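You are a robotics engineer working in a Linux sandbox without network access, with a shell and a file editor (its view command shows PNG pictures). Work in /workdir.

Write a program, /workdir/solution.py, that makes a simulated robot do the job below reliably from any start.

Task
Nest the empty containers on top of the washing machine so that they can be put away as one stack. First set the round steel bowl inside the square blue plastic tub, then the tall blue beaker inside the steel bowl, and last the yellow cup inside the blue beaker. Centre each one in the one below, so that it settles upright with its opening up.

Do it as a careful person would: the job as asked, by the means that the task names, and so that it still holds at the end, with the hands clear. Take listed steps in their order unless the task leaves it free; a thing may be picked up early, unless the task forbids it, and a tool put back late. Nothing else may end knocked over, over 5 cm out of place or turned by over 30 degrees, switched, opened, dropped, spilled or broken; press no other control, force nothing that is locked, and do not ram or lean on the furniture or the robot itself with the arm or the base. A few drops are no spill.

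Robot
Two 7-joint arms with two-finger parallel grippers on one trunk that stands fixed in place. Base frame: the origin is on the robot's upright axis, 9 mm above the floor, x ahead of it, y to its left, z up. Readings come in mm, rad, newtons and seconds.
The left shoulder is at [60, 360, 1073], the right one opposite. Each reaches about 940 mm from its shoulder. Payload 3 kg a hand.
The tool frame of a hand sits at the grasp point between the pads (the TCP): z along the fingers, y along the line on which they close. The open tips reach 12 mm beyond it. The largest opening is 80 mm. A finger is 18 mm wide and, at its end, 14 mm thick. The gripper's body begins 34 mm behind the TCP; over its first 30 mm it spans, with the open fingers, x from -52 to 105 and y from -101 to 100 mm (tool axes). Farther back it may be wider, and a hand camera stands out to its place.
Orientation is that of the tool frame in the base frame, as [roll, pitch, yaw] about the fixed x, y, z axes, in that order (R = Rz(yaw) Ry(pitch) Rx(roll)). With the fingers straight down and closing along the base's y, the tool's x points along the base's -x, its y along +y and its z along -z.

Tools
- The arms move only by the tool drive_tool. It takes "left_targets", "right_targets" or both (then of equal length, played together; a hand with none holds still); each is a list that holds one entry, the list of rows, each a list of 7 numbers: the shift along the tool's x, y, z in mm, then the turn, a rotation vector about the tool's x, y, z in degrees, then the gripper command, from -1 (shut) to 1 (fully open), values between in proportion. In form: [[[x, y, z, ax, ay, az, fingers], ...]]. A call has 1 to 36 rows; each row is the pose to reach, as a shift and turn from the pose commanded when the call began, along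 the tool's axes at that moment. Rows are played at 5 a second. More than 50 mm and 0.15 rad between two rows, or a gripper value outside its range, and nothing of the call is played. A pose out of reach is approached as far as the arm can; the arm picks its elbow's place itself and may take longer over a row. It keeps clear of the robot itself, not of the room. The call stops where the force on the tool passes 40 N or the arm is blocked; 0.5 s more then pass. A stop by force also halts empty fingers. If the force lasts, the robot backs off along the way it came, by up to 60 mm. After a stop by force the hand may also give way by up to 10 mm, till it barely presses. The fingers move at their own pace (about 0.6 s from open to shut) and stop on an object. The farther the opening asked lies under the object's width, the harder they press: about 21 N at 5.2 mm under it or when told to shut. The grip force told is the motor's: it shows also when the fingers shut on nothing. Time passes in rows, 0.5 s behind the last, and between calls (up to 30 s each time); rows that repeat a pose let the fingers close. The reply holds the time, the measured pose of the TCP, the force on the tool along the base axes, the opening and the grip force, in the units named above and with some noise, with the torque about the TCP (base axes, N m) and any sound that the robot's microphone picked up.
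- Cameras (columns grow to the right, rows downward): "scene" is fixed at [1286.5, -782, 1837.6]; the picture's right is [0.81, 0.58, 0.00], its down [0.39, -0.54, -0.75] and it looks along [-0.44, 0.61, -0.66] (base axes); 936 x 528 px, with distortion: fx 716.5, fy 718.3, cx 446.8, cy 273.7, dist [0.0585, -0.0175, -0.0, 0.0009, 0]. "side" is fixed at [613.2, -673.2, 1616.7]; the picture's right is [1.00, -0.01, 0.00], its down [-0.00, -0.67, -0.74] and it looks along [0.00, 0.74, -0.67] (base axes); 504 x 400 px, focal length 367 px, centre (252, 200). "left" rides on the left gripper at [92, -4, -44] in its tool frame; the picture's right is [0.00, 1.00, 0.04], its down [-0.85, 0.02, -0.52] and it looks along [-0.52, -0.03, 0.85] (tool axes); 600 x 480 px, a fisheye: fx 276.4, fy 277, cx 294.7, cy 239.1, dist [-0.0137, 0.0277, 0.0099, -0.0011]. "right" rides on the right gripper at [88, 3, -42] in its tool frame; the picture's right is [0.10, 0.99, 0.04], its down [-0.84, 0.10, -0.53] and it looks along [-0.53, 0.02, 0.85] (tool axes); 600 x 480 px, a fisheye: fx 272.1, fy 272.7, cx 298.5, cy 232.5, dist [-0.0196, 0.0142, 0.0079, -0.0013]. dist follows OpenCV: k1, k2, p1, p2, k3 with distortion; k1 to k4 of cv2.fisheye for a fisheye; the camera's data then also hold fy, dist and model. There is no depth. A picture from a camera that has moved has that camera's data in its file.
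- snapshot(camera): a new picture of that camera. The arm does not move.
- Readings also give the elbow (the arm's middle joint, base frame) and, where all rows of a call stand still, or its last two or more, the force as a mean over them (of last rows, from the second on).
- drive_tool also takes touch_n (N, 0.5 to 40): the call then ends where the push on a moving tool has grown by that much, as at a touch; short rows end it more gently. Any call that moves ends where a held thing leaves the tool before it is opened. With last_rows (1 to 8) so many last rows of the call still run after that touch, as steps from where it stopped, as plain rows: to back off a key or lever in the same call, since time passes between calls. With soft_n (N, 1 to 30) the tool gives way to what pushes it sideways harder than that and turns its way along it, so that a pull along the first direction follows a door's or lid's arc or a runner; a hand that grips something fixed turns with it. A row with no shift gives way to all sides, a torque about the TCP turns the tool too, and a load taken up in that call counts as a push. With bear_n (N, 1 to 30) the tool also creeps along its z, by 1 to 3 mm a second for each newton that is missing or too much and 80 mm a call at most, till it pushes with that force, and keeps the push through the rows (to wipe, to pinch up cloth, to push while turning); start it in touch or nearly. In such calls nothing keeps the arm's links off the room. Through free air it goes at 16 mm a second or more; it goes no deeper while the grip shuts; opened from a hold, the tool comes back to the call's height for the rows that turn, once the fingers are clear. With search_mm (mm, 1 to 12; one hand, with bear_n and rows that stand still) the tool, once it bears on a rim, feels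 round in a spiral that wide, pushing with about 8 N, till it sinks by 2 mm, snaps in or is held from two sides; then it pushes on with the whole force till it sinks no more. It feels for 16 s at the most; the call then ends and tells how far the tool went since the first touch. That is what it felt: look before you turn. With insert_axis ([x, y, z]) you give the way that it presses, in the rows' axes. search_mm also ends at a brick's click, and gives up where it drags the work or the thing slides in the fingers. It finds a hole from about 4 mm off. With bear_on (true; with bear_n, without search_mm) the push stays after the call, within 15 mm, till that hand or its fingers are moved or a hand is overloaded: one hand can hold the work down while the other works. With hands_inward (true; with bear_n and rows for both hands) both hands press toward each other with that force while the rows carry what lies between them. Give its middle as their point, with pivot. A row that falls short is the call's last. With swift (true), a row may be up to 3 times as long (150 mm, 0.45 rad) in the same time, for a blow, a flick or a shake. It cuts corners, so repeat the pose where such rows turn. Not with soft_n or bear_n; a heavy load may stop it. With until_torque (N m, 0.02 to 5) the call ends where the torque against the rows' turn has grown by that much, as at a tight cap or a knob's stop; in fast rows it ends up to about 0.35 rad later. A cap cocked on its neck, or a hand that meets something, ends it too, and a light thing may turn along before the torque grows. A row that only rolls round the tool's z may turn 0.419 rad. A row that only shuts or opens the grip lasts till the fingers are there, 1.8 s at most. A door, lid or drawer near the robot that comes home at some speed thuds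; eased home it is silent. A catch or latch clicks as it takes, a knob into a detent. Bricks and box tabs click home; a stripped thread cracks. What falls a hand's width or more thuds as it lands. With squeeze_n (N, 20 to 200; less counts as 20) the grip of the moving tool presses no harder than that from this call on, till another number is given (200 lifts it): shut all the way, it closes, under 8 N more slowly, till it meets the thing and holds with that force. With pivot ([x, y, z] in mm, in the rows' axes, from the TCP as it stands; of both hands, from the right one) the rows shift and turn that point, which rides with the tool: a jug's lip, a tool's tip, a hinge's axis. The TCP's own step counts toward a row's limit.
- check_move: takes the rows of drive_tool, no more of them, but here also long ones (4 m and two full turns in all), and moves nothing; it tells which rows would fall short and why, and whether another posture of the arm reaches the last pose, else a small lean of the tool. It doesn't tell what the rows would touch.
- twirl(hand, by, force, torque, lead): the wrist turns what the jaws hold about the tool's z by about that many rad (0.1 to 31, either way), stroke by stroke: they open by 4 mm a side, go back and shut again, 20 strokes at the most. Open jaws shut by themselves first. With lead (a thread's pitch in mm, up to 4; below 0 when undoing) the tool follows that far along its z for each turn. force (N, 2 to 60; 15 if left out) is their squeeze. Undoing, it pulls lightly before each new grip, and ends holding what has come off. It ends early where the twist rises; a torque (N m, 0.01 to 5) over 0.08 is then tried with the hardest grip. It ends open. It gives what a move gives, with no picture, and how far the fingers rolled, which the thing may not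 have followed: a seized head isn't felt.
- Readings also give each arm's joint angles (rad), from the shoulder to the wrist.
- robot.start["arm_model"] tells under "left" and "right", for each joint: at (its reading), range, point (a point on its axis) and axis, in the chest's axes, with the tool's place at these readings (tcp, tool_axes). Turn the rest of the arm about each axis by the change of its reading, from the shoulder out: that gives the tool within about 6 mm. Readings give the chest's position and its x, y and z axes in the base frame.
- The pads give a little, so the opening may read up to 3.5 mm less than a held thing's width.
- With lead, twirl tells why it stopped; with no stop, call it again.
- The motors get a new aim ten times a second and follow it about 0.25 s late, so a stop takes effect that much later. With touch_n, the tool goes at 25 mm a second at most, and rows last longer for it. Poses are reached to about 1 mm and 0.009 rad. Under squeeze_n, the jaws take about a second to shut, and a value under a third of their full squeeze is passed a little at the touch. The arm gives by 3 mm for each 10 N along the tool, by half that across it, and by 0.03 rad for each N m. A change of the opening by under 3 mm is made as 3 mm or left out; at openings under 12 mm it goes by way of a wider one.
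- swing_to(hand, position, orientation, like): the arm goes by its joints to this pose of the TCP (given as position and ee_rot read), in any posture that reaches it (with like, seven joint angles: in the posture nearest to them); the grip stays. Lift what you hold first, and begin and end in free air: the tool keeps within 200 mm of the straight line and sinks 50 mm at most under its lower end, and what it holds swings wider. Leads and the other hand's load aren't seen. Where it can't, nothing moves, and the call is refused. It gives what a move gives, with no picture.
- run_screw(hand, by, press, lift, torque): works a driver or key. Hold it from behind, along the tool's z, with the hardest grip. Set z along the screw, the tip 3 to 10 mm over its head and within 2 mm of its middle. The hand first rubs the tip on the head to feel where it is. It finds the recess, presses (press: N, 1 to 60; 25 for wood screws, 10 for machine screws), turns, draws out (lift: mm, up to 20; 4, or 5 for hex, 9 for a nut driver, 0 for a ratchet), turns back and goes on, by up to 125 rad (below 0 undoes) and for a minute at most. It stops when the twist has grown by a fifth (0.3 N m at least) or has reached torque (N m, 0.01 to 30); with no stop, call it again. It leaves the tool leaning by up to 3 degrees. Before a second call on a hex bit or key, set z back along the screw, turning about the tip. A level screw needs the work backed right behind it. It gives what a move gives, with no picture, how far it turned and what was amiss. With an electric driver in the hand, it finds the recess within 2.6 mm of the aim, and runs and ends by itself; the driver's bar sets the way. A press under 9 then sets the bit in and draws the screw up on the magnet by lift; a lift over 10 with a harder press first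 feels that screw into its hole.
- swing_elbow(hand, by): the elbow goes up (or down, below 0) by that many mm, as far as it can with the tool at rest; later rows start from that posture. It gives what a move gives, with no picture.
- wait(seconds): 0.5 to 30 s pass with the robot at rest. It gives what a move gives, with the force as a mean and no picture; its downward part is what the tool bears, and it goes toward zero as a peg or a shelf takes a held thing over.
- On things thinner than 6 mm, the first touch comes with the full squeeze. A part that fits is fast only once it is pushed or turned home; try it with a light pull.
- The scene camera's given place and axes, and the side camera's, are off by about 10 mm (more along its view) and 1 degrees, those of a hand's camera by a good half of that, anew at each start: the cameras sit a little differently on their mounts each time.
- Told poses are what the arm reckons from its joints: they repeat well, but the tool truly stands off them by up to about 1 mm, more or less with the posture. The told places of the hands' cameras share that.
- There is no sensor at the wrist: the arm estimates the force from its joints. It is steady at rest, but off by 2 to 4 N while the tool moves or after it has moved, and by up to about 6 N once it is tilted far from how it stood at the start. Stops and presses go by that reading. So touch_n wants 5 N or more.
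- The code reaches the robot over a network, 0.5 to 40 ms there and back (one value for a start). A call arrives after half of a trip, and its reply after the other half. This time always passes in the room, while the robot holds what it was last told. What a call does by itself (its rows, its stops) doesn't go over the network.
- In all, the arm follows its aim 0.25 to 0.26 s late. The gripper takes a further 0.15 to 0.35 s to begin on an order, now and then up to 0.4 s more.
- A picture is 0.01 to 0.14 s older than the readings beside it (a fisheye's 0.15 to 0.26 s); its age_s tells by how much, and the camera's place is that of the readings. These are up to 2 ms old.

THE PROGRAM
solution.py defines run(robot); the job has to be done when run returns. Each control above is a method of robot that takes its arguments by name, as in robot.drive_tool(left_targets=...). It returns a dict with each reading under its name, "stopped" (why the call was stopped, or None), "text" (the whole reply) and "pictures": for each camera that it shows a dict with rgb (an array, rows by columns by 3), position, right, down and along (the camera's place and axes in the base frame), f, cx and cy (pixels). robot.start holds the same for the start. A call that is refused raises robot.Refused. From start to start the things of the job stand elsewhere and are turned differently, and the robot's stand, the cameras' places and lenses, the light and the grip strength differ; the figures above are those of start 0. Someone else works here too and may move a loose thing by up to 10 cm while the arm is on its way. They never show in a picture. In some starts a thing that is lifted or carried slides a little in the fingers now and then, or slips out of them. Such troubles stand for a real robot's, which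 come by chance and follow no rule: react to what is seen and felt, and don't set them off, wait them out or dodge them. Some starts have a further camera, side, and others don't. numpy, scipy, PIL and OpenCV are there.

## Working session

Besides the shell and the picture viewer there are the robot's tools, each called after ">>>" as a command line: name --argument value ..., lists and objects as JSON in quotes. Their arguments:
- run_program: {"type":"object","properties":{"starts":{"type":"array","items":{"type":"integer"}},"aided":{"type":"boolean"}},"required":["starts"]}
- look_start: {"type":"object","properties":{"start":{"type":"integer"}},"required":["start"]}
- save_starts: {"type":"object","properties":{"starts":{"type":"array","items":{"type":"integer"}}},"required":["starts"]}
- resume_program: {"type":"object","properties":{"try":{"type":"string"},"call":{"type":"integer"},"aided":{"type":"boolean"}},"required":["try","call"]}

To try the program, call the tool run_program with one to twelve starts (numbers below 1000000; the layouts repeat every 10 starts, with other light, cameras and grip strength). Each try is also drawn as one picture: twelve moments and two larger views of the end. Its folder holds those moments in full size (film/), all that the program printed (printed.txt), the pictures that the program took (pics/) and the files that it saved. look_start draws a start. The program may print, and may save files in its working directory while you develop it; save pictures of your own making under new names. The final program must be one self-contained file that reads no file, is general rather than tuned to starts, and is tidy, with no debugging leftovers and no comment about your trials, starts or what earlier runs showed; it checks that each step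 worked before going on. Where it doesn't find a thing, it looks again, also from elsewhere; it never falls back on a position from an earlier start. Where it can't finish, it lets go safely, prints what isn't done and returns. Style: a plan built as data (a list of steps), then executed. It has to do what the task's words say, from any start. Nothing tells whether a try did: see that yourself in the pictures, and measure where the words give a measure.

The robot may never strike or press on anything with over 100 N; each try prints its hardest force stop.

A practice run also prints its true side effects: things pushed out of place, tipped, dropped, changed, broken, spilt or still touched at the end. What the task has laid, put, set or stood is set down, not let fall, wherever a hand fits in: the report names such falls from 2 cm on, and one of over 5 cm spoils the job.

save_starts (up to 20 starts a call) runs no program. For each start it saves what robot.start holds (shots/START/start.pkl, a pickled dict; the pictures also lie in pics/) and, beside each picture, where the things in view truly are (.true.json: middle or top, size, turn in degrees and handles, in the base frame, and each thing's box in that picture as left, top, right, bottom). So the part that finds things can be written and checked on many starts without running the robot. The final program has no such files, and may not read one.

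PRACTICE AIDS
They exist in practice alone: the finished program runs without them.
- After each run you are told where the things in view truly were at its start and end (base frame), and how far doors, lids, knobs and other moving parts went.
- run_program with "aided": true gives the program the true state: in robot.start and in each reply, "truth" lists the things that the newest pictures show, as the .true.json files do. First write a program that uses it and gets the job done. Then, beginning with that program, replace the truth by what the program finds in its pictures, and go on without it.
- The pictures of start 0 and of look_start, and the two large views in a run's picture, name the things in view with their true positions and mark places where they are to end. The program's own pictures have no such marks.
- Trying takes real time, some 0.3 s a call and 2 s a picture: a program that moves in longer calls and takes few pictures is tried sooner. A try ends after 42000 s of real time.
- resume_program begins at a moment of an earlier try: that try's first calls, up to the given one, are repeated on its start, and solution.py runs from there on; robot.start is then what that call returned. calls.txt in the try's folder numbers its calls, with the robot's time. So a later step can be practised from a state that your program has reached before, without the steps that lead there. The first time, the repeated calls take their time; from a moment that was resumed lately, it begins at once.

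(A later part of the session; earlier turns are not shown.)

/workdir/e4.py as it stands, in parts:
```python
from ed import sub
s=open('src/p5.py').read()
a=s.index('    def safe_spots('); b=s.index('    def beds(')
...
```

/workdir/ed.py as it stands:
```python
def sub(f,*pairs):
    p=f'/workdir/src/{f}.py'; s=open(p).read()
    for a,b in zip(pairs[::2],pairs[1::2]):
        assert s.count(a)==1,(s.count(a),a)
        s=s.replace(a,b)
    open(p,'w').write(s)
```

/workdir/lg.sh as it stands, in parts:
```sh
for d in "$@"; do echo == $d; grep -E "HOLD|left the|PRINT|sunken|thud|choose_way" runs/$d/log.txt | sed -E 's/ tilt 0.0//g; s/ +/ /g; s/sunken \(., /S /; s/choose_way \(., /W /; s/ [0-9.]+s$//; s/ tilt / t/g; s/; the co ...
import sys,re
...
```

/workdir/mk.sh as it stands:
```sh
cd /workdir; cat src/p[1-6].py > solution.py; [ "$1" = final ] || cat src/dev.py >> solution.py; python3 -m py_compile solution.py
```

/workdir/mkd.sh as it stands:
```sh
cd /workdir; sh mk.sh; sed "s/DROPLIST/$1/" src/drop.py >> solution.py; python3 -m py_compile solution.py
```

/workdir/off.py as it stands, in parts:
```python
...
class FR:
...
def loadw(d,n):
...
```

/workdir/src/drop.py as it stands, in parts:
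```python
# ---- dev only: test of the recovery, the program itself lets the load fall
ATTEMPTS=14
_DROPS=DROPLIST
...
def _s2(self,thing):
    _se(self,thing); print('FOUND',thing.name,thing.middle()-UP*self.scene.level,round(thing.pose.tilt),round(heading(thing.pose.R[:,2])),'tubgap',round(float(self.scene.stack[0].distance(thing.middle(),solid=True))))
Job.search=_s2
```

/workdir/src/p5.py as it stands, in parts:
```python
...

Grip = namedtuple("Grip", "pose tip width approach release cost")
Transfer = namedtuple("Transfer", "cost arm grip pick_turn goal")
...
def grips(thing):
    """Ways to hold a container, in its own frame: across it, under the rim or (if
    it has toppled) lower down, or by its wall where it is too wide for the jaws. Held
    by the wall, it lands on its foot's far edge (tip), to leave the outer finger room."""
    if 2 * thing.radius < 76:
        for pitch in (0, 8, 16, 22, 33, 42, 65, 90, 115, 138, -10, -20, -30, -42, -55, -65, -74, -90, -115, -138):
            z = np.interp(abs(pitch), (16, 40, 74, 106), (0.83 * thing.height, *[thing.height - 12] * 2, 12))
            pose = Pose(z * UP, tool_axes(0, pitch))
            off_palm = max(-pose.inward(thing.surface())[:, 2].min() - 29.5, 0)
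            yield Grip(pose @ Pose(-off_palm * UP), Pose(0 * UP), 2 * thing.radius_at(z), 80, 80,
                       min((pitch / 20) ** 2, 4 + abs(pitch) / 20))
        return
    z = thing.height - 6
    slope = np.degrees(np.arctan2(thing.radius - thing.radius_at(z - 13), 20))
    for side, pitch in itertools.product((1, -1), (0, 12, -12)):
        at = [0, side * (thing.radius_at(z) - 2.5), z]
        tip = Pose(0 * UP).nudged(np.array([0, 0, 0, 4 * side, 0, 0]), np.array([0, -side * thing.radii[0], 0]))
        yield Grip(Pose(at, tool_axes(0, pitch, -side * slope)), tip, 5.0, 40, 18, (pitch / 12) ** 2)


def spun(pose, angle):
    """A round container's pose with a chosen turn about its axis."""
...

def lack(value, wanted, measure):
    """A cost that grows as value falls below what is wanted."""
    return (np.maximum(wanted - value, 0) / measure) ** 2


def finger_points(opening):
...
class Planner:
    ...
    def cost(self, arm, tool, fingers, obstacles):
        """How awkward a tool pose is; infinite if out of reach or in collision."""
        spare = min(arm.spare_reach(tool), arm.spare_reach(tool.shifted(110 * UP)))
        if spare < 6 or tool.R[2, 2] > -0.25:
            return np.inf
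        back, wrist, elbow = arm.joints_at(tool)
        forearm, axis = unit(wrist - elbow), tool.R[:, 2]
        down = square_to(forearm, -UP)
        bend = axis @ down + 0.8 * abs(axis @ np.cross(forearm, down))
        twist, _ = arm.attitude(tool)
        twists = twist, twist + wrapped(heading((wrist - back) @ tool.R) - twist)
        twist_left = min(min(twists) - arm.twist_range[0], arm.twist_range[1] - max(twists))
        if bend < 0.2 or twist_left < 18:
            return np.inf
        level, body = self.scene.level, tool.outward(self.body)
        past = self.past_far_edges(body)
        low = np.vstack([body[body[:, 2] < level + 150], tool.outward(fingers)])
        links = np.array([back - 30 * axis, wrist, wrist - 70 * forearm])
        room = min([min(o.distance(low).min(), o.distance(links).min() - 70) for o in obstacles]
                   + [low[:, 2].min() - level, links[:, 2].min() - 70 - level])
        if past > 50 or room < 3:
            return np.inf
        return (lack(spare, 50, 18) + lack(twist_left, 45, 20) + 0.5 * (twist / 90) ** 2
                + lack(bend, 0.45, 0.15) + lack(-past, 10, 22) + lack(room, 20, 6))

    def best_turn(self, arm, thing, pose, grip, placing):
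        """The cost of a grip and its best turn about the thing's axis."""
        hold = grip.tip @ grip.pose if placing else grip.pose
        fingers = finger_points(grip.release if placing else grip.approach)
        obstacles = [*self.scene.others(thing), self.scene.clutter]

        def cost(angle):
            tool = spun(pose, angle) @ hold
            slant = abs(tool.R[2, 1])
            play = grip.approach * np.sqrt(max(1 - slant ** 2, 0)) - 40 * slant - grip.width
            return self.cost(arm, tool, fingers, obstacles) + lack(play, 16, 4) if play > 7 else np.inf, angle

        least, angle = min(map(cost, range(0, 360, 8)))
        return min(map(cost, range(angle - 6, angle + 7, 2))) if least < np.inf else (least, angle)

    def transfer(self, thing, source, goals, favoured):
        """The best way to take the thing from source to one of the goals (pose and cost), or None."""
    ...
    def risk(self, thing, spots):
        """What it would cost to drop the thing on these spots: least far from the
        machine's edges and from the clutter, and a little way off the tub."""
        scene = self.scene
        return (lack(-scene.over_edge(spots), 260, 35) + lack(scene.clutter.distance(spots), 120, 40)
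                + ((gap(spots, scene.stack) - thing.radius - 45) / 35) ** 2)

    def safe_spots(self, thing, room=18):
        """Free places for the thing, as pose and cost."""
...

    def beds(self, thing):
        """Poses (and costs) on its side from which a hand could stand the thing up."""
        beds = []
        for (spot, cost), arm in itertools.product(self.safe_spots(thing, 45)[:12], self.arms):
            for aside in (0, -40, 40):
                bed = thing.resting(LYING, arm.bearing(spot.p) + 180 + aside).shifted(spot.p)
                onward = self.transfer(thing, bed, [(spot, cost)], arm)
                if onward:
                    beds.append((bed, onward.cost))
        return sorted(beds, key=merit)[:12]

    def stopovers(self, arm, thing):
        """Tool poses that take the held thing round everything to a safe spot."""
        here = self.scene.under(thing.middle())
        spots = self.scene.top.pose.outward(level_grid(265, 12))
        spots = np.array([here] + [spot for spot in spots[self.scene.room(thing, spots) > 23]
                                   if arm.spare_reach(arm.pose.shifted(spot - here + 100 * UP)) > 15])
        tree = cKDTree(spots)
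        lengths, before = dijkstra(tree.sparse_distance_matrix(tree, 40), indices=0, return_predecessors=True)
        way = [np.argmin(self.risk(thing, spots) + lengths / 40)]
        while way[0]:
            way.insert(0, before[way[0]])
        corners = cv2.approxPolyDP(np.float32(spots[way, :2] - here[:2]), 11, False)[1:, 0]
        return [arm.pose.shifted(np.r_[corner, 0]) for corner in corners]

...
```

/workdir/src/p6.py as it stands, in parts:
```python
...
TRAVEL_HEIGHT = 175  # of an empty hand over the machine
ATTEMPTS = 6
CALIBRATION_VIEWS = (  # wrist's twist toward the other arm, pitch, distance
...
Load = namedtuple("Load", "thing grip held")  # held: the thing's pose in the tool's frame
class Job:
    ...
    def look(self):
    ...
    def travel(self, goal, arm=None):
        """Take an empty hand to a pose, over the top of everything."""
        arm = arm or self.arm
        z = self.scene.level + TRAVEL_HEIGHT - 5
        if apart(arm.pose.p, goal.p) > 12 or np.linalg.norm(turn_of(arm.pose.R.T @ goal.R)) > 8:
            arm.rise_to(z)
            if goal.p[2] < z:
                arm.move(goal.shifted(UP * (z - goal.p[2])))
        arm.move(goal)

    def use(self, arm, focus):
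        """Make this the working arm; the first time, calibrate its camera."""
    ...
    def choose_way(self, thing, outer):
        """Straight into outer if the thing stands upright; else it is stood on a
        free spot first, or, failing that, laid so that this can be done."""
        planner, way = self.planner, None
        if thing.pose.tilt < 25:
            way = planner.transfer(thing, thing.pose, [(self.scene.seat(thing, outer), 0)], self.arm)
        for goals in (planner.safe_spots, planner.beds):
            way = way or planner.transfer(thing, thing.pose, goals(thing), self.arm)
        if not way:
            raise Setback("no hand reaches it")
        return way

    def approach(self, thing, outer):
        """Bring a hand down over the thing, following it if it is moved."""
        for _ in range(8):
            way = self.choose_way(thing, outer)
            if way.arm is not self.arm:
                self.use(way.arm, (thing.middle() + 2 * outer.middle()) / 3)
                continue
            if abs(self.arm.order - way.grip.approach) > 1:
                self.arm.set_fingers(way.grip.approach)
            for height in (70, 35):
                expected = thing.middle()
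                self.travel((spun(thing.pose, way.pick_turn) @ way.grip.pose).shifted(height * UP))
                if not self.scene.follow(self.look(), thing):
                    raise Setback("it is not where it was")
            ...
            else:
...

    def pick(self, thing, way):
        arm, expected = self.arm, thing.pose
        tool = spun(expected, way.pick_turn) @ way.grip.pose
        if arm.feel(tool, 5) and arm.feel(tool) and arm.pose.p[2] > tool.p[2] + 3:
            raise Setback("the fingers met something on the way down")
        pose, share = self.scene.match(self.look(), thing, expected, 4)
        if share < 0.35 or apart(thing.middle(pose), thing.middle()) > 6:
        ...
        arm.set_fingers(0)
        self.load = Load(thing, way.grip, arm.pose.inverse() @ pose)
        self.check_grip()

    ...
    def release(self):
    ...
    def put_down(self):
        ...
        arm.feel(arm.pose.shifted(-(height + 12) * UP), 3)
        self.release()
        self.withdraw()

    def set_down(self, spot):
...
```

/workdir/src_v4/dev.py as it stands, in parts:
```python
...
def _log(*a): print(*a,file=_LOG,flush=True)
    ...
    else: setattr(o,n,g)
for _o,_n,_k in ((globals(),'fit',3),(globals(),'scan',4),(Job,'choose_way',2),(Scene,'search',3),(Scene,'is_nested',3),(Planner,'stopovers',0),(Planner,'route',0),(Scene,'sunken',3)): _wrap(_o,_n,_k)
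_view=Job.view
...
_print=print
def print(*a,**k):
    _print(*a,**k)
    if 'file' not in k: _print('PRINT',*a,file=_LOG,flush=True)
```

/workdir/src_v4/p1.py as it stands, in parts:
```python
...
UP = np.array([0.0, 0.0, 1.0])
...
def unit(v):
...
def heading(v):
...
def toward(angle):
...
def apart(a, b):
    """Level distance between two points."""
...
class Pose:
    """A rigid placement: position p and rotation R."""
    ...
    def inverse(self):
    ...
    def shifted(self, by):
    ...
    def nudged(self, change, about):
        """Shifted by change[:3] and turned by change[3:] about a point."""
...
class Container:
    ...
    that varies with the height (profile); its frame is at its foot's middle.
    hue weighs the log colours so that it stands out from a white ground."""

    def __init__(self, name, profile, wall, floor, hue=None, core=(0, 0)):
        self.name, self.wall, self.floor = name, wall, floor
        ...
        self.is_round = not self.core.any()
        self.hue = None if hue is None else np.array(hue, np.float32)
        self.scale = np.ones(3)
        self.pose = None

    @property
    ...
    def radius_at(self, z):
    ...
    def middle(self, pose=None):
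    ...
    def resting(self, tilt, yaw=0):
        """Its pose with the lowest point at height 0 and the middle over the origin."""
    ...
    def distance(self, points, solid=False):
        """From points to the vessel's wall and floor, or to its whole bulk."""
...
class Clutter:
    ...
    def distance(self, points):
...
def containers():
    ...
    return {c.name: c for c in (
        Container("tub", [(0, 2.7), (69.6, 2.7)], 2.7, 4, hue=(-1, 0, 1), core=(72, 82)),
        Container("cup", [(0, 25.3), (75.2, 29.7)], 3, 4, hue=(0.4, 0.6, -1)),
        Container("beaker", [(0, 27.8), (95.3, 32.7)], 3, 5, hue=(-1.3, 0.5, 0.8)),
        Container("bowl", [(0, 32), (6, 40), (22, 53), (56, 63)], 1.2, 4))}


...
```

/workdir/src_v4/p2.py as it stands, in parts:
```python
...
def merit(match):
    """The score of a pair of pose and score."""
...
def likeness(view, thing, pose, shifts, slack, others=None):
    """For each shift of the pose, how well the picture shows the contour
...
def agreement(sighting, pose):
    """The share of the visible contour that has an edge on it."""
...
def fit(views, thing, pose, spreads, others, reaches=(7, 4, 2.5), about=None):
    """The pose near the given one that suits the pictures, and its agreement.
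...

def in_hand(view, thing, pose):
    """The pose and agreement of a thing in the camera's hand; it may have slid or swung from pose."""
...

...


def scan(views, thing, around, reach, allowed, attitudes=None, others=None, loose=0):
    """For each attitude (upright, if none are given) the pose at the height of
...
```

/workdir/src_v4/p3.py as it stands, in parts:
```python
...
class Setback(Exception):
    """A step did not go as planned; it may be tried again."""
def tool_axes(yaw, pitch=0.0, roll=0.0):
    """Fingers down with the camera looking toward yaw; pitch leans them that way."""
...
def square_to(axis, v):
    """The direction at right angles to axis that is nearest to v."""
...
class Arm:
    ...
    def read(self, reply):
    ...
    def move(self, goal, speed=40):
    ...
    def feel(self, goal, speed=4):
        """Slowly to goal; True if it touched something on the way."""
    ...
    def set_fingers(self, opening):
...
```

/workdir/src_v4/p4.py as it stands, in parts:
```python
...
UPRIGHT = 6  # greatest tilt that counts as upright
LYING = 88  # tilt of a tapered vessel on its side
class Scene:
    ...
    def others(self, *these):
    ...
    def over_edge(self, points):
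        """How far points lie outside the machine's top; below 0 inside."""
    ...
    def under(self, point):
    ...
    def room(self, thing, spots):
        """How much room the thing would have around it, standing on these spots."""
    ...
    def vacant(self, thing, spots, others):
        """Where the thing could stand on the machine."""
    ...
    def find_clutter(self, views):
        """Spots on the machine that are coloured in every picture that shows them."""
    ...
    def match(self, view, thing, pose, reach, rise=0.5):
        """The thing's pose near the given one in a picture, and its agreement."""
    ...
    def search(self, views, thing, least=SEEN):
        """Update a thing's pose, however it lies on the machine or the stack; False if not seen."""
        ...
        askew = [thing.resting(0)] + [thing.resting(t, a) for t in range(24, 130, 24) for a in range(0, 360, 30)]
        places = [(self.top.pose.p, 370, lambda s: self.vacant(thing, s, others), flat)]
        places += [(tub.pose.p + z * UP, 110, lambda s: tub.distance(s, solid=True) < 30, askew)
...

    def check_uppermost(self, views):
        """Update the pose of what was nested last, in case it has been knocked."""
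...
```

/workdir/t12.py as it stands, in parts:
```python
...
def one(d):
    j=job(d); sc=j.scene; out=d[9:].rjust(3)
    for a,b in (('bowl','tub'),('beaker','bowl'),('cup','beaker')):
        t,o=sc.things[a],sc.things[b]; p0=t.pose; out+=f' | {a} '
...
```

```bash
cd /workdir && export OMP_NUM_THREADS=1 OPENBLAS_NUM_THREADS=1; cat > e7.py <<'EOF'
from ed import sub
sub('p1','''    hue weighs the log colours so that it stands out from a white ground."""

    def __init__(self, name, profile, wall, floor, hue=None, core=(0, 0)):''',
'''    hues weigh the log colours so that it stands out from the white machine
    (the first) and from the blue tub (the last)."""

    def __init__(self, name, profile, wall, floor, hues=(), core=(0, 0)):''',
'''        self.hue = None if hue is None else np.array(hue, np.float32)
        self.scale = np.ones(3)
        self.pose = None
''','''        self.hues = hues
        self.scale = np.ones(3)
        self.pose = None
        self.in_tub = False

    @property
    def hue(self):
        return np.float32(self.hues[-1 if self.in_tub else 0]) if self.hues else None
''','hue=(-1, 0, 1)','hues=[(-1, 0, 1)]','hue=(0.4, 0.6, -1)','hues=[(0.4, 0.6, -1)]','hue=(-1.3, 0.5, 0.8)','hues=[(-1.3, 0.5, 0.8), (-0.4, 1.4, -0.6)]')
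s=open('src/p4.py').read()
a=s.index('        places = [(self.top.pose.p, 370'); b=s.index('    def check_uppermost')
s=s[:a]+'''        on_machine = [(self.top.pose.p, 370, lambda s: self.vacant(thing, s, others), flat)]
        on_stack = [(tub.pose.p + z * UP, 110, lambda s: tub.distance(s, solid=True) < 30, askew)
                    for z in (8, 24, 42, 60)]
        best = False, thing.pose, thing.in_tub
        for thing.in_tub, places in ((False, on_machine), (True, on_stack)):
            guesses = [pose for place in places for pose, _ in scan(views, thing, *place)[:10]]
            pose, share = settle(views, thing, guesses, others)
            if pose.tilt < UPRIGHT:
                pose = Pose(thing.middle(pose) - UP * thing.height / 2)
            if share > least:
                least, best = share, (True, pose, thing.in_tub)
            if share > 0.75:
                break
        found, thing.pose, thing.in_tub = best
        return found

'''+s[b:]
open('src/p4.py','w').write(s)
sub('p2','''def in_hand(''','''def settle(views, thing, guesses, others):
    """From rough guesses at a round thing's pose, the best one and its agreement."""
    def refined(rough):
        pose, share = fit(views, thing, rough, (15,) * 6, others, (10, 7, 4, 2.5))
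        looks = max(likeness(v, thing, pose, np.zeros((1, 3)), 3, others)[0] for v in views)
        return pose, share * np.clip(looks / 0.3, 0, 1)

    matches = sorted(map(refined, guesses), key=merit, reverse=True)
    for pose, _ in matches[:3] if merit(matches[0]) < 0.8 else ():
        axis, hinge = pose.R[:, 2], unit(np.cross(UP, pose.R[:, 2]))
        matches += [refined(pose.nudged(np.r_[shift * axis, angle * hinge], thing.middle(pose)))
                    for shift in (-12, 0, 12) for angle in (-20, 0, 20, 180)]
    return max(matches, key=merit)


def in_hand(''')
sub('p5','"pose tip width approach release cost")','"pose take tip width approach release cost")',
'''    it has toppled) lower down, or by its wall where it is too wide for the jaws. Held
    by the wall, it lands on its foot's far edge (tip), to leave the outer finger room."""''',
'''    it has toppled) lower down, or by its wall where it is too wide for the jaws. The
    wall may be taken aslant, for a longer reach, so that the jaws tilt it (take); it
    lands on its foot's far edge (tip), which leaves the outer finger more room."""
    plain = Pose(0 * UP)''',
'Pose(-off_palm * UP), Pose(0 * UP), 2','Pose(-off_palm * UP), plain, plain, 2',
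'''    for side, pitch in itertools.product((1, -1), (0, 12, -12)):
        at = [0, side * (thing.radius_at(z) - 2.5), z]
        tip = Pose(0 * UP).nudged(np.array([0, 0, 0, 4 * side, 0, 0]), np.array([0, -side * thing.radii[0], 0]))
        yield Grip(Pose(at, tool_axes(0, pitch, -side * slope)), tip, 5.0, 40, 18, (pitch / 12) ** 2)
''','''    for side, (pitch, slant) in itertools.product((1, -1), ((0, 0), (12, 0), (-12, 0), (0, 10), (0, 18), (0, 26))):
        at = np.array([0, side * (thing.radius_at(z) - 2.5), z])
        take = plain.nudged(np.array([0, 0, 0, -side * slant, 0, 0]), at)
        tip = plain.nudged(np.array([0, 0, 0, 4 * side, 0, 0]), np.array([0, -side * thing.radii[0], 0]))
        yield Grip(Pose(at, tool_axes(0, pitch, -side * slope)), take, tip, 5.0, 40, 18,
                   (pitch / 12) ** 2 + slant / 2)
''',
'''        hold = grip.tip @ grip.pose if placing else grip.pose
''','''        hold = (grip.tip if placing else grip.take) @ grip.pose
''',
'''            tool = spun(pose, angle) @ hold
            slant = abs(tool.R[2, 1])
            play = grip.approach * np.sqrt(max(1 - slant ** 2, 0)) - 40 * slant - grip.width
            return self.cost(arm, tool, fingers, obstacles) + lack(play, 16, 4) if play > 7 else np.inf, angle
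''','''            return self.cost(arm, spun(pose, angle) @ hold, fingers, obstacles), angle
''',
'''def lack(''','''def drawn_back(tool, by):
    """A tool pose moved as nearly upward as the open jaws allow."""
    return tool.shifted(by * square_to(tool.R[:, 1], UP))


def lack(''',
'if spare < 6 or tool.R[2, 2] > -0.25:','if spare < 6 or tool.R[2, 2] > -0.25 or abs(tool.R[2, 1]) > 0.7:',
'''        """What it would cost to drop the thing on these spots: least far from the
        machine's edges and from the clutter, and a little way off the tub."""
        scene = self.scene
        return (lack(-scene.over_edge(spots), 260, 35) + lack(scene.clutter.distance(spots), 120, 40)
''','''        """What it would cost to drop the thing on these spots: least well within reach,
        far from the machine's edges and from the clutter, and a little way off the tub."""
        scene = self.scene
        spare = np.max([arm.span + 180 - np.linalg.norm(spots - arm.shoulder, axis=1) for arm in self.arms], axis=0)
        return (lack(-scene.over_edge(spots), 260, 35) + lack(spare, 180, 35)
                + lack(scene.clutter.distance(spots), 150, 35)
''')
sub('p6','''                self.travel((spun(thing.pose, way.pick_turn) @ way.grip.pose).shifted(height * UP))
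''','''                self.travel(drawn_back(spun(thing.pose, way.pick_turn) @ way.grip.take @ way.grip.pose, height))
''',
'''        arm, expected = self.arm, thing.pose
        tool = spun(expected, way.pick_turn) @ way.grip.pose
''','''        arm, grip = self.arm, way.grip
        tool = spun(thing.pose, way.pick_turn) @ grip.take @ grip.pose
''','match(self.look(), thing, expected, 4)','match(self.look(), thing, thing.pose, 4)',
'''        self.load = Load(thing, way.grip, arm.pose.inverse() @ pose)
''','''        self.load = Load(thing, grip, arm.pose.inverse() @ spun(pose, way.pick_turn) @ grip.take)
        thing.in_tub = False
''',
'''        self.release()
        if thing.wedges_in''','''        self.release()
        thing.in_tub = True
        if thing.wedges_in''',
'''        if apart(arm.pose.p, goal.p) > 12 or np.linalg.norm''','''        way_in = drawn_back(goal, np.linalg.norm(arm.pose.p - goal.p))
        if apart(arm.pose.p, way_in.p) > 12 or np.linalg.norm''')
EOF
python3 e7.py && sh mk.sh && cat > t14.py <<'EOF'
exec(open('off.py').read())
import time
np.set_printoptions(precision=1,suppress=True,linewidth=200)
for d,n in (('016_start1',61),('016_start1',84),('016_start1',87),('016_start5',38),('016_start5',41),('016_start5',44),('016_start9',0),('014_start16',30),('016_start3',0)):
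    if not n: n=len(glob.glob(f'runs/{d}/w*.pkl'))-5
    vs=[loadw(d,n+i)[0] for i in range(3)]; sc=loadw(d,n+2)[1]; t=sc.things['bowl' if d=='016_start3' else 'beaker']; t0=time.time(); any(map(sc.follow_stack,vs))
    r=sc.search(vs,t); t1=time.time(); j=Job(FR(int(d[9:]))); j.scene=j.planner.scene=sc; sc.find_clutter(vs)
    try: w=j.choose_way(t,sc.stack[-1]); w=f'{w.cost:.1f} {w.arm.hand} {w.grip.pose.R[:,2].round(2).tolist()} take {w.grip.take.tilt:.0f} goal {w.goal.p} {w.goal.tilt:.0f}'
    except Setback as e: w=e
    print(d,n,r,t.middle(),round(t.pose.tilt),round(heading(t.pose.R[:,2])),t.in_tub,f'{t1-t0:.0f}s',w,f'{time.time()-t1:.0f}s')
EOF
python3 t14.py
```

```text
016_start1 61 True [705.4 186.5 915.3] 51 -131 True 26s 14.9 left [0.37, 0.0, -0.93] take 0 goal [797.7 294.2 855. ] 0 6s
016_start1 84 True [705.4 186.6 915.3] 51 -131 True 26s 13.1 left [0.0, 0.0, -1.0] take 0 goal [797.7 294.2 855. ] 0 6s
016_start1 87 True [705.9 186.3 915. ] 52 -131 True 25s 13.3 left [0.0, 0.0, -1.0] take 0 goal [797.7 294.2 855. ] 0 6s
016_start5 38 True [835.3 203.6 902.3] 122 7 True 27s no hand reaches it 37s
016_start5 41 True [835.1 203.3 903.1] 122 7 True 25s no hand reaches it 36s
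016_start5 44 True [835.5 203.5 902.8] 122 7 True 26s no hand reaches it 37s
016_start9 80 True [905.9 255.2 888.6] 88 78 False 5s 42.7 left [-1.0, 0.0, -0.0] take 0 goal [842.2 210.4 888.1] 88 28s
014_start16 30 True [815.7  -9.7 877.9] 88 -1 False 7s no hand reaches it 35s
016_start3 48 True [913.5 -22.5 884.4] 0 0 False 5s 14.4 right [0.0, -0.27, -0.96] take 10 goal [716.9  89.  860.3] 0 0s
```

```bash
cd /workdir && export OMP_NUM_THREADS=1 OPENBLAS_NUM_THREADS=1; cat > e8.py <<'EOF'
s=open('src/p5.py').read()
a=s.index('    def beds('); b=s.index('    def stopovers(')
s=s[:a]+'''    def beds(self, thing):
        """Poses on its side for the thing, cheapest where a hand could stand it up from there."""
        beds = []
        for (spot, cost), yaw in itertools.product(self.safe_spots(thing, 45)[:8], range(0, 360, 45)):
            bed = thing.resting(LYING, yaw).shifted(spot.p)
            onward = self.transfer(thing, bed, [(spot, 0)], None)
            distance = min(apart(spot.p, arm.shoulder) for arm in self.arms)
            beds.append((bed, cost + (onward.cost if onward else distance / 5)))
        return beds

'''+s[b:]
open('src/p5.py','w').write(s)
EOF
python3 e8.py; sed -i "s/('016_start1',61),('016_start1',84),('016_start1',87),('016_start5',38),('016_start5',41),//" t14.py; python3 t14.py; sed -i "s/(('bowl','tub'),('beaker','bowl'),('cup','beaker'))/(('bowl','tub'),)/" t12.py; python3 t12.py
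```

```text
016_start5 44 True [835.5 203.5 902.8] 122 7 True 26s 190.5 left [-0.67, 0.0, 0.74] take 0 goal [741.4  -3.4 870.9] 88 29s
016_start9 80 True [905.9 255.2 888.6] 88 78 False 5s 39.1 left [-1.0, 0.0, -0.0] take 0 goal [786.  236.4 888.1] 88 22s
014_start16 30 True [815.7  -9.7 877.9] 88 -1 False 7s no hand reaches it 27s
016_start3 48 True [913.5 -22.5 884.4] 0 0 False 5s 14.4 right [0.0, -0.27, -0.96] take 10 goal [716.9  89.  860.3] 0 0s
  1 | bowl ............/ss.   .     /
  2 | bowl  ........   / ......     /
  3 | bowl ..........  / ...  ...   /
  4 | bowl ........   ./..   ..     /
  5 | bowl ............/:.....    :s/
 16 | bowl  ........   / ......     /
  7 | bowl ............/.     ....../
  8 | bowl ............/ ........   /
  9 | bowl .......  .../......    ../
 20 | bowl ............/...  ..  .  /
```

```bash
cd /workdir && cat > e9.py <<'EOF'
from ed import sub
sub('p5','''    def stopovers(''','''    def shove(self, thing):
        """An arm and two tool poses, between which the shut fingers would push
        a thing that lies on the machine lengthwise into the open; or None."""
        scene, fingers = self.scene, finger_points(0)
        obstacles, here = [*scene.others(thing), scene.clutter], scene.under(thing.middle())
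        best, least = None, np.inf
        for arm, end, yaw, length in itertools.product(self.arms, (0, 180), range(0, 360, 90), range(60, 200, 30)):
            way = toward(heading(thing.pose.R[:, 2]) + end)
            begin = Pose(here - way * (thing.height / 2 + 30) + 43 * UP, tool_axes(heading(way) + yaw))
            shifts = np.linspace(0 * way, length * way, 8)
            spots = here + shifts - 12 * way
            if scene.room(thing, spots)[-1] > 36 and scene.clutter.distance(spots + 45 * way)[2:].min() > 25:
                cost = (max(self.cost(arm, begin.shifted(s), fingers, obstacles) for s in shifts)
                        + self.risk(thing, spots)[-1])
                if cost < least and scene.over_edge(spots[-1]) < -80:
                    best, least = (arm, begin, begin.shifted(shifts[-1])), cost
        return best

    def stopovers(''')
sub('p6','''        if not way:
            raise Setback("no hand reaches it")
        return way
''','''        return way

    def push_free(self, thing):
        """Push a thing that lies too close to another for any grip into the open."""
        shove = not thing.in_tub and self.planner.shove(thing)
        if shove:
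            arm, begin, end = shove
            self.use(arm, thing.middle())
            arm.set_fingers(0)
            self.travel(begin.shifted(70 * UP))
            if not arm.feel(begin, 5):
                arm.feel(end, 5)
                arm.move(arm.pose.shifted(10 * unit(begin.p - end.p)))
''','''            way = self.choose_way(thing, outer)
''','''            way = self.choose_way(thing, outer)
            if not way:
                self.push_free(thing)
                raise Setback("no hand could take it")
''','ATTEMPTS = 6','ATTEMPTS = 10')
sub('dev',"(Job,'choose_way',2)","(Job,'choose_way',2),(Planner,'shove',2)")
sub('drop',"ATTEMPTS=14","ATTEMPTS=16","print('FOUND',","_log('PRINT FOUND',")
open('src/drop.py','a').write('''
def print(*a,**k):
    if 'file' in k: _print(*a,**k)
    else:
        _print('PRINT',*a,file=_LOG,flush=True)
        if 'Giving' in a[0]: _print(a[0][:60])
''')
EOF
python3 e9.py && sh mkd.sh "{'bowl':[(1,.7)],'beaker':[(1,0),(1,.15),(1,.85)],'cup':[(1,0),(1,.2),(1,.6),(1,.85)]}"
```

```text
(no output)
```

>>> run_program --starts '[1,3,5,9]'

```text
start 1: the program ran to its end; ended at 622 s after 269 calls; force stops 0; side effects: none; picture: runs/017_start1/film.png
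truly, at the start (base frame, mm): steel bowl middle [845.0, -31.0, 883.0], turned 71.0 degrees; dryer cup top [744.0, 154.0, 859.0], turned 50.0 degrees; tooth mug middle [771.0, 326.0, 902.0], turned 66.0 degrees; soda bowl top [845.0, -31.0, 859.0], turned 71.0 degrees; rinsing cup middle [552.0, 157.0, 892.0], turned -1.0 degrees; tooth mug top [771.0, 326.0, 860.0], turned 66.0 degrees; toothpaste tube middle [577.0, 706.0, 1366.0], turned -37.0 degrees; serum pump bottle middle [525.0, 742.0, 1329.0], turned -40.0 degrees; serum pump bottle pump middle [523.0, 739.0, 1394.0], slid to -0.0 (shut 0.0, open 12.0); lip balm jar middle [470.0, 785.0, 1303.0], turned -42.0 degrees; lip balm jar lid middle [470.0, 785.0, 1313.0], turned -42.0 degrees; dryer water tank middle [744.0, 154.0, 890.0], turned 50.0 degrees; washing machine programme dial middle [637.0, -26.0, 767.0], turned to -0.0 degrees (shut 0.0, open 240.0)
truly, at the end (base frame, mm): steel bowl middle [747.0, 155.0, 886.0], turned -15.0 degrees; dryer cup top [746.0, 149.0, 859.0], turned 49.0 degrees; tooth mug middle [746.0, 151.0, 910.0], turned 24.0 degrees; soda bowl top [747.0, 155.0, 863.0], turned -15.0 degrees; rinsing cup middle [747.0, 151.0, 935.0], turned 61.0 degrees; tooth mug top [746.0, 151.0, 868.0], turned 24.0 degrees; serum pump bottle middle [525.0, 742.0, 1329.0], turned -40.0 degrees; lip balm jar middle [470.0, 785.0, 1303.0], turned -42.0 degrees; lip balm jar lid middle [470.0, 785.0, 1313.0], turned -42.0 degrees; toothpaste tube middle [577.0, 706.0, 1366.0], turned -37.0 degrees; serum pump bottle pump middle [523.0, 739.0, 1394.0], slid to -0.0 (shut 0.0, open 12.0); basin tap lever middle [501.0, 804.0, 998.0], turned to -0.0 degrees (shut 0.0, open 22.0); cough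 syrup bottle middle [340.0, 888.0, 1337.0], turned -18.0 degrees; baby oil bottle middle [302.0, 911.0, 1326.0], turned -23.0 degrees; cough syrup bottle cap middle [340.0, 888.0, 1380.0], turned -18.0 degrees; basin plug middle [573.0, 789.0, 865.0], turned -28.0 degrees
truly, parts that move: serum pump bottle pump slides from 0 (shut) to 12 (open) mm: -0 at the start, -0 to -0 on the way, -0 at the end; washing machine programme dial turns from 0 (shut) to 240 (open) degrees: -0 at the start, -0 to -0 on the way, -0 at the end; basin tap lever turns from 0 (shut) to 22 (open) degrees: -0 at the start, -0 to -0 on the way, -0 at the end; washing machine detergent drawer slides from 0 (shut) to 240 (open) mm: 0 at the start, 0 to 0 on the way, 0 at the end

start 3: the program ran to its end; ended at 1210 s after 331 calls; force stops 0; side effects: dryer cup was pushed out of place; dryer cup was dropped, not set down; picture: runs/017_start3/film.png
truly, at the start (base frame, mm): steel bowl middle [869.0, -105.0, 884.0], turned 2.0 degrees; dryer cup top [717.0, 89.0, 860.0], turned 156.0 degrees; tooth mug middle [832.0, 328.0, 904.0], turned -124.0 degrees; soda bowl top [869.0, -105.0, 860.0], turned 2.0 degrees; rinsing cup middle [548.0, 274.0, 894.0], turned -145.0 degrees; tooth mug top [832.0, 328.0, 861.0], turned -124.0 degrees; toothpaste tube middle [590.0, 647.0, 1367.0], turned -43.0 degrees; basin tap lever middle [523.0, 752.0, 1000.0], turned to -0.0 degrees (shut 0.0, open 22.0)
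truly, at the end (base frame, mm): steel bowl middle [829.0, 42.0, 888.0], turned -37.0 degrees; dryer cup top [822.0, 51.0, 860.0], turned 56.0 degrees; tooth mug middle [832.0, 328.0, 904.0], turned -124.0 degrees; soda bowl top [829.0, 42.0, 864.0], turned -37.0 degrees; rinsing cup middle [548.0, 274.0, 894.0], turned -145.0 degrees; tooth mug top [832.0, 328.0, 861.0], turned -124.0 degrees; basin tap lever middle [523.0, 752.0, 1000.0], turned to -0.0 degrees (shut 0.0, open 22.0); toothpaste tube middle [590.0, 647.0, 1367.0], turned -43.0 degrees; basin plug middle [607.0, 676.0, 867.0], turned -9.0 degrees; cleaning cloth middle [428.0, 840.0, 869.0], its own corners [[332.0, 785.0, 830.0], [361.0, 861.0, 857.0], [545.0, 862.0, 869.0], [423.0, 796.0, 882.0]], 23% lying open; right shower door middle [120.0, 903.0, 1183.0], turned to 26.6 degrees (shut 0.0, open 36.0)
truly, parts that move: basin tap lever turns from 0 (shut) to 22 (open) degrees: -0 at the start, -0 to -0 on the way, -0 at the end; right shower door turns from 0 (shut) to 36 (open) degrees: 26.6 at the start, 26.6 to 26.6 on the way, 26.6 at the end; washing machine programme dial turns from 0 (shut) to 240 (open) degrees: -0 at the start, -0 to -0 on the way, -0 at the end; sensor soap dispenser power button slides from 0 (shut) to 3 (open) mm: -0 at the start, -0 to -0 on the way, -0 at the end; washing machine detergent drawer slides from 0 (shut) to 240 (open) mm: 0 at the start, 0 to 0 on the way, 0 at the end; washing machine start button slides from 0 (shut) to 3 (open) mm: -0 at the start, -0 to -0 on the way, -0 at the end; washer water valve turns from -90 (shut) to 0 (open) degrees: 0 at the start, 0 to 0 on the way, 0 at the end
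Giving up: the bowl would not settle in the tub. Not done: [

start 5: the program ran to its end; ended at 869 s after 160 calls; force stops 0; side effects: none; picture: runs/017_start5/film.png
truly, at the start (base frame, mm): steel bowl middle [765.0, -159.0, 871.0], turned 30.0 degrees; dryer cup top [856.0, 134.0, 847.0], turned 12.0 degrees; tooth mug middle [686.0, 82.0, 890.0], turned -112.0 degrees; soda bowl top [765.0, -159.0, 847.0], turned 30.0 degrees; rinsing cup middle [568.0, 4.0, 880.0], turned 24.0 degrees; tooth mug top [686.0, 82.0, 848.0], turned -112.0 degrees; dryer water tank middle [856.0, 134.0, 878.0], turned 12.0 degrees; toothpaste tube middle [689.0, 596.0, 1354.0], turned -49.0 degrees
truly, at the end (base frame, mm): steel bowl middle [840.0, 106.0, 875.0], turned 49.0 degrees; dryer cup top [844.0, 126.0, 847.0], turned 9.0 degrees; tooth mug middle [686.0, 82.0, 890.0], turned -112.0 degrees; soda bowl top [840.0, 106.0, 851.0], turned 49.0 degrees; rinsing cup middle [568.0, 4.0, 880.0], turned 24.0 degrees; tooth mug top [686.0, 82.0, 848.0], turned -112.0 degrees; serum pump bottle middle [646.0, 642.0, 1317.0], turned -52.0 degrees; toothpaste tube middle [689.0, 596.0, 1354.0], turned -49.0 degrees; basin tap lever middle [635.0, 708.0, 986.0], turned to -0.0 degrees (shut 0.0, open 22.0)
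truly, parts that move: washing machine detergent drawer slides from 0 (shut) to 240 (open) mm: 0 at the start, 0 to 0 on the way, 0 at the end; washing machine programme dial turns from 0 (shut) to 240 (open) degrees: -0 at the start, -0 to -0 on the way, -0 at the end; washer water valve turns from -90 (shut) to 0 (open) degrees: 0 at the start, 0 to 0 on the way, 0 at the end; washing machine start button slides from 0 (shut) to 3 (open) mm: -0 at the start, -0 to -0 on the way, -0 at the end; sensor soap dispenser power button slides from 0 (shut) to 3 (open) mm: -0 at the start, -0 to -0 on the way, -0 at the end; basin tap lever turns from 0 (shut) to 22 (open) degrees: -0 at the start, -0 to -0 on the way, -0 at the end
Giving up: the bowl would not settle in the tub. Not done: [

start 9: the program ran to its end; ended at 1307 s after 390 calls; force stops 0; side effects: none; picture: runs/017_start9/film.png
truly, at the start (base frame, mm): steel bowl middle [757.0, -124.0, 888.0], turned -88.0 degrees; dryer cup top [650.0, 192.0, 864.0], turned -123.0 degrees; tooth mug middle [762.0, 378.0, 907.0], turned -34.0 degrees; soda bowl top [757.0, -124.0, 864.0], turned -88.0 degrees; rinsing cup middle [608.0, -5.0, 897.0], turned 7.0 degrees; tooth mug top [762.0, 378.0, 865.0], turned -34.0 degrees; washing machine programme dial middle [577.0, -84.0, 772.0], turned to -0.0 degrees (shut 0.0, open 240.0); dryer water tank middle [650.0, 192.0, 895.0], turned -123.0 degrees
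truly, at the end (base frame, mm): steel bowl middle [656.0, 184.0, 892.0], turned -64.0 degrees; dryer cup top [654.0, 186.0, 864.0], turned -123.0 degrees; tooth mug middle [657.0, 183.0, 915.0], turned -89.0 degrees; soda bowl top [656.0, 184.0, 868.0], turned -64.0 degrees; rinsing cup middle [671.0, 172.0, 1001.0], turned 8.0 degrees; tooth mug top [657.0, 183.0, 873.0], turned -89.0 degrees; basin tap lever middle [522.0, 755.0, 1003.0], turned to -0.0 degrees (shut 0.0, open 22.0)
truly, parts that move: washing machine programme dial turns from 0 (shut) to 240 (open) degrees: -0 at the start, -0 to -0 on the way, -0 at the end; basin tap lever turns from 0 (shut) to 22 (open) degrees: -0 at the start, -0 to -0 on the way, -0 at the end; washing machine detergent drawer slides from 0 (shut) to 240 (open) mm: 0 at the start, 0 to 0 on the way, 0 at the end; washing machine start button slides from 0 (shut) to 3 (open) mm: -0 at the start, -0 to -0 on the way, -0 at the end; sensor soap dispenser power button slides from 0 (shut) to 3 (open) mm: -0 at the start, -0 to -0 on the way, -0 at the end; washer water valve turns from -90 (shut) to 0 (open) degrees: 0 at the start, 0 to 0 on the way, 0 at the end; serum pump bottle pump slides from 0 (shut) to 12 (open) mm: -0 at the start, -0 to -0 on the way, -0 at the end
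Giving up: the cup would not settle in the beaker. Not done:
```

```bash
cd /workdir && for s in 1 3 5 9; do echo == $s; grep -E "^PRINT|shove" runs/017_start$s/log.txt | sed -E 's/PRINT //; s/ +/ /g; s/; the commanded.*one//' | grep -v ": test" | cut -c1-90 | head -$([ $s = 5 ] && echo 5 || echo 22); done
```

```text
== 1
DROP bowl [768.9 105.5 82.3]
FOUND bowl [747.5 153.4 32.4] 0 0 tubgap -33
DROP beaker [771.4 300.4 82.5]
FOUND beaker [771.9 299.4 47.4] 0 0 tubgap 56
DROP beaker [767.9 283.7 82.2]
FOUND beaker [769.1 282.4 48. ] 0 0 tubgap 41
DROP beaker [749.5 169. 82.4]
FOUND beaker [747.6 152.1 55.8] 0 0 tubgap -14
DROP cup [593.8 197.5 115. ]
FOUND cup [594.3 196.7 38.2] 0 0 tubgap 59
DROP cup [620.1 189.9 114.3]
FOUND cup [620.3 189.1 37.9] 0 0 tubgap 34
DROP cup [699.4 165.9 113.2]
FOUND cup [458.4 197.9 26.4] 86 -38 tubgap 181
DROP cup [751.5 168.1 113.6]
FOUND cup [744. 138.8 126.2] 37 -103 tubgap 57
== 3
DROP bowl [739.4 44.8 83.9]
FOUND bowl [720.2 63.6 31.1] 0 0 tubgap -31
bowl: it is not where it was let go
FOUND bowl [800.1 68. 31.6] 0 0 tubgap -30
bowl: it is not between the fingers
FOUND bowl [799.6 67.7 32. ] 0 0 tubgap -30
bowl: it is not between the fingers
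FOUND bowl [799.7 68.3 32.5] 0 0 tubgap -32
bowl: it is not in the fingers
FOUND bowl [827.8 39.2 30.7] 0 0 tubgap 9
bowl: the fingers met something on the way down
FOUND bowl [826.3 42.1 31.8] 0 0 tubgap -22
bowl: the fingers met something on the way down
FOUND bowl [827.8 42.4 32. ] 0 0 tubgap -21
bowl: the fingers met something on the way down
FOUND bowl [829.6 40.8 30.5] 0 0 tubgap -20
bowl: no hand could take it
FOUND bowl [829.3 41.8 32. ] 0 0 tubgap -20
bowl: no hand could take it
FOUND bowl [829.7 41.6 31.6] 0 0 tubgap -20
bowl: no hand could take it
FOUND bowl [829.4 42. 31.9] 0 0 tubgap -20
== 5
DROP bowl [832.3 90.2 83.3]
FOUND bowl [840.1 107.4 31.1] 0 0 tubgap -31
bowl: no hand could take it
FOUND bowl [840.7 107.1 29.7] 0 0 tubgap -30
bowl: no hand could take it
== 9
DROP bowl [676.3 138.6 81.5]
FOUND bowl [655.3 184.6 31. ] 0 0 tubgap -32
DROP beaker [780.6 264.2 78.3]
FOUND beaker [781. 263.7 47.5] 0 0 tubgap 60
beaker: it has slid in the fingers
FOUND beaker [836.3 256.3 48.2] 0 0 tubgap 89
DROP beaker [766.9 255.1 78.7]
FOUND beaker [768.5 255.9 47.3] 0 0 tubgap 46
beaker: stopped in row 5 (left hand): the held thing left the tool
FOUND beaker [767.4 257.7 46.8] 0 0 tubgap 47
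beaker: it has slid in the fingers
FOUND beaker [766.3 257.1 47.1] 0 0 tubgap 46
DROP cup [754.8 85.5 115. ]
FOUND cup [756.6 84.6 36.9] 0 0 tubgap 55
cup: stopped in row 4 (left hand): the held thing left the tool
FOUND cup [756.3 88.2 37.3] 0 0 tubgap 53
cup: stopped in row 4 (left hand): the held thing left the tool
FOUND cup [757. 88.3 37. ] 0 0 tubgap 54
DROP cup [668.7 171.1 114.4]
FOUND cup [901.9 461.6 15.4] 83 -48 tubgap 291
 shove (., cup) -> None 0.0s
cup: no hand could take it
```

```bash
cd /workdir && awk '/PRINT FOUND/{c++} c==1' runs/017_start3/log.txt | grep -vE "fit .*bowl" | sed -E 's/ +/ /g; s/ tilt 0.0//g' | cut -c1-140 | head -42
```

```text
PRINT FOUND bowl [720.2 63.6 31.1] 0 0 tubgap -31
 is_nested (., bowl, tub) -> False 0.0s
 choose_way (., bowl) -> (11.09, left, grip[0.0, 0.27, -0.96], 338, P[721.9 81.8 860.2]) 0.9s
t131.4 right n13 at [ 551.7 -173.4 1133.1] tw 37 lean 6 w 79.9 F [-2. 1.6 -2.1] 
t134.5 right n13 at [ 428.3 -322.1 1163.5] tw 0 lean 0 w 79.9 F [-0.3 0.9 -1. ] 
t139.4 left n22 at [ 713.8 62.1 1141. ] tw 81 lean 15 w 79.9 F [-1.3 -0.7 1.6] 
VIEW 18 left
t143.8 left n19 at [ 547.9 55.8 1071.2] tw 39 lean 25 w 79.9 F [-0.5 1.6 0.7] 
VIEW 19 left
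t147.4 left n15 at [ 696.4 86.8 1031.2] tw 0 lean 15 w 79.9 F [-1.5 -0.3 1.3] 
VIEW 20 left
t151.2 left n16 at [ 695.5 125.8 1031.5] tw -43 lean 20 w 79.9 F [-0.7 0.6 -0.3] 
VIEW 21 left
t155.8 left n20 at [ 715.6 67.7 1112.2] tw -99 lean 20 w 79.9 F [-0.6 0.7 0. ] 
VIEW 22 left
 fit ((v18), tub, P[721.9 77.3 856.2]) -> (P[721.4 78.3 860.8], 0.96) 0.0s
 fit ((v18), cup, P[542.6 274.3 856.1]) -> (P[548.5 267.7 865.9], 0.94) 0.0s
 fit ((v18), beaker, P[831.3 328.2 856.1]) -> (P[832.3 326.8 858.6], 0.98) 0.0s
 fit ((v19), tub, P[717.4 77.3 856.2]) -> (P[717.7 79.5 857.2], 0.97) 0.0s
 fit ((v19), cup, P[542.6 274.3 856.1]) -> (P[542.2 271.9 859.2], 0.98) 0.0s
 fit ((v19), beaker, P[826.8 328.2 856.1]) -> (P[824.5 325.7 858.7], 1.00) 0.0s
 fit ((v20), tub, P[721.9 77.3 856.2]) -> (P[719.1 81.7 860.6], 0.87) 0.0s
 fit ((v20), cup, P[542.6 274.3 856.1]) -> (P[545.3 274.5 861. ], 0.97) 0.0s
 fit ((v20), beaker, P[831.3 332.7 856.1]) -> (P[829.1 328.2 862.1], 0.96) 0.0s
 fit ((v21), tub, P[721.9 81.8 856.2]) -> (P[718.7 82.3 857. ], 0.73) 0.0s
 fit ((v22), tub, P[721.9 81.8 856.2]) -> (P[724.1 84.2 861.3], 0.93) 0.0s
 fit ((v22), cup, P[547.1 278.8 856.1]) -> (P[551.3 275. 862.7], 0.99) 0.0s
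 fit ((v22), beaker, P[831.3 332.7 856.1]) -> (P[831.1 325.8 869.9], 0.88) 0.0s
CAL left True [18, 19, 20, 21, 22] [2.37, 0.41, 4.67, -0.21, -0.36, 0.06] 856.3 {'tub': ([722.6, 81.2, 856.5], [1.003, 1.001, 0.999]), 'cup'
 scan ((v18, v19, v20, v21, v22), machine top, [706.2 186.8 856.3], 250) -> (P[786.2 146.8 856.3], 0.52) 7.5s
 choose_way (., bowl) -> (10.68, left, grip[0.0, 0.27, -0.96], 338, P[722.6 81.2 860.5]) 0.9s
t167.4 left n2 at [ 715.6 67.8 1112.2] tw -99 lean 20 w 40.0 F [-0.6 0.6 -0.1] 
t172.3 left n22 at [ 692.6 -8. 1026.6] tw 8 lean 15 w 40.0 F [-1.6 -0.9 0.2] 
t173.7 left n4 at [691.3 -8.6 976. ] tw 8 lean 16 w 40.0 F [-2.1 0.8 0.5] 
VIEW 23 left
t175.1 left n4 at [695.1 1.5 945.3] tw 7 lean 15 w 40.0 F [-1.5 0.5 0.3] 
VIEW 24 left
t178.1 left n12 {'touch_n': 6} at [698.2 9.8 911.2] tw 7 lean 15 w 40.0 F [-2.2 0.9 0.5] 
VIEW 25 left
t183.9 left n2 at [698.1 9.1 911.4] tw 7 lean 16 w 10.8 F [-1.6 1.3 0.9] 
 route () -> (P[ 698.1 9.1 1008.3] tilt 164.4, P[ 674.1 55.3 1014.5] tilt 168.4) 0.1s
t186.4 left n9 at [ 697.6 9.3 1007.3] tw 7 lean 16 w 10.8 F [-2.5 -0.1 -1.2] 
```

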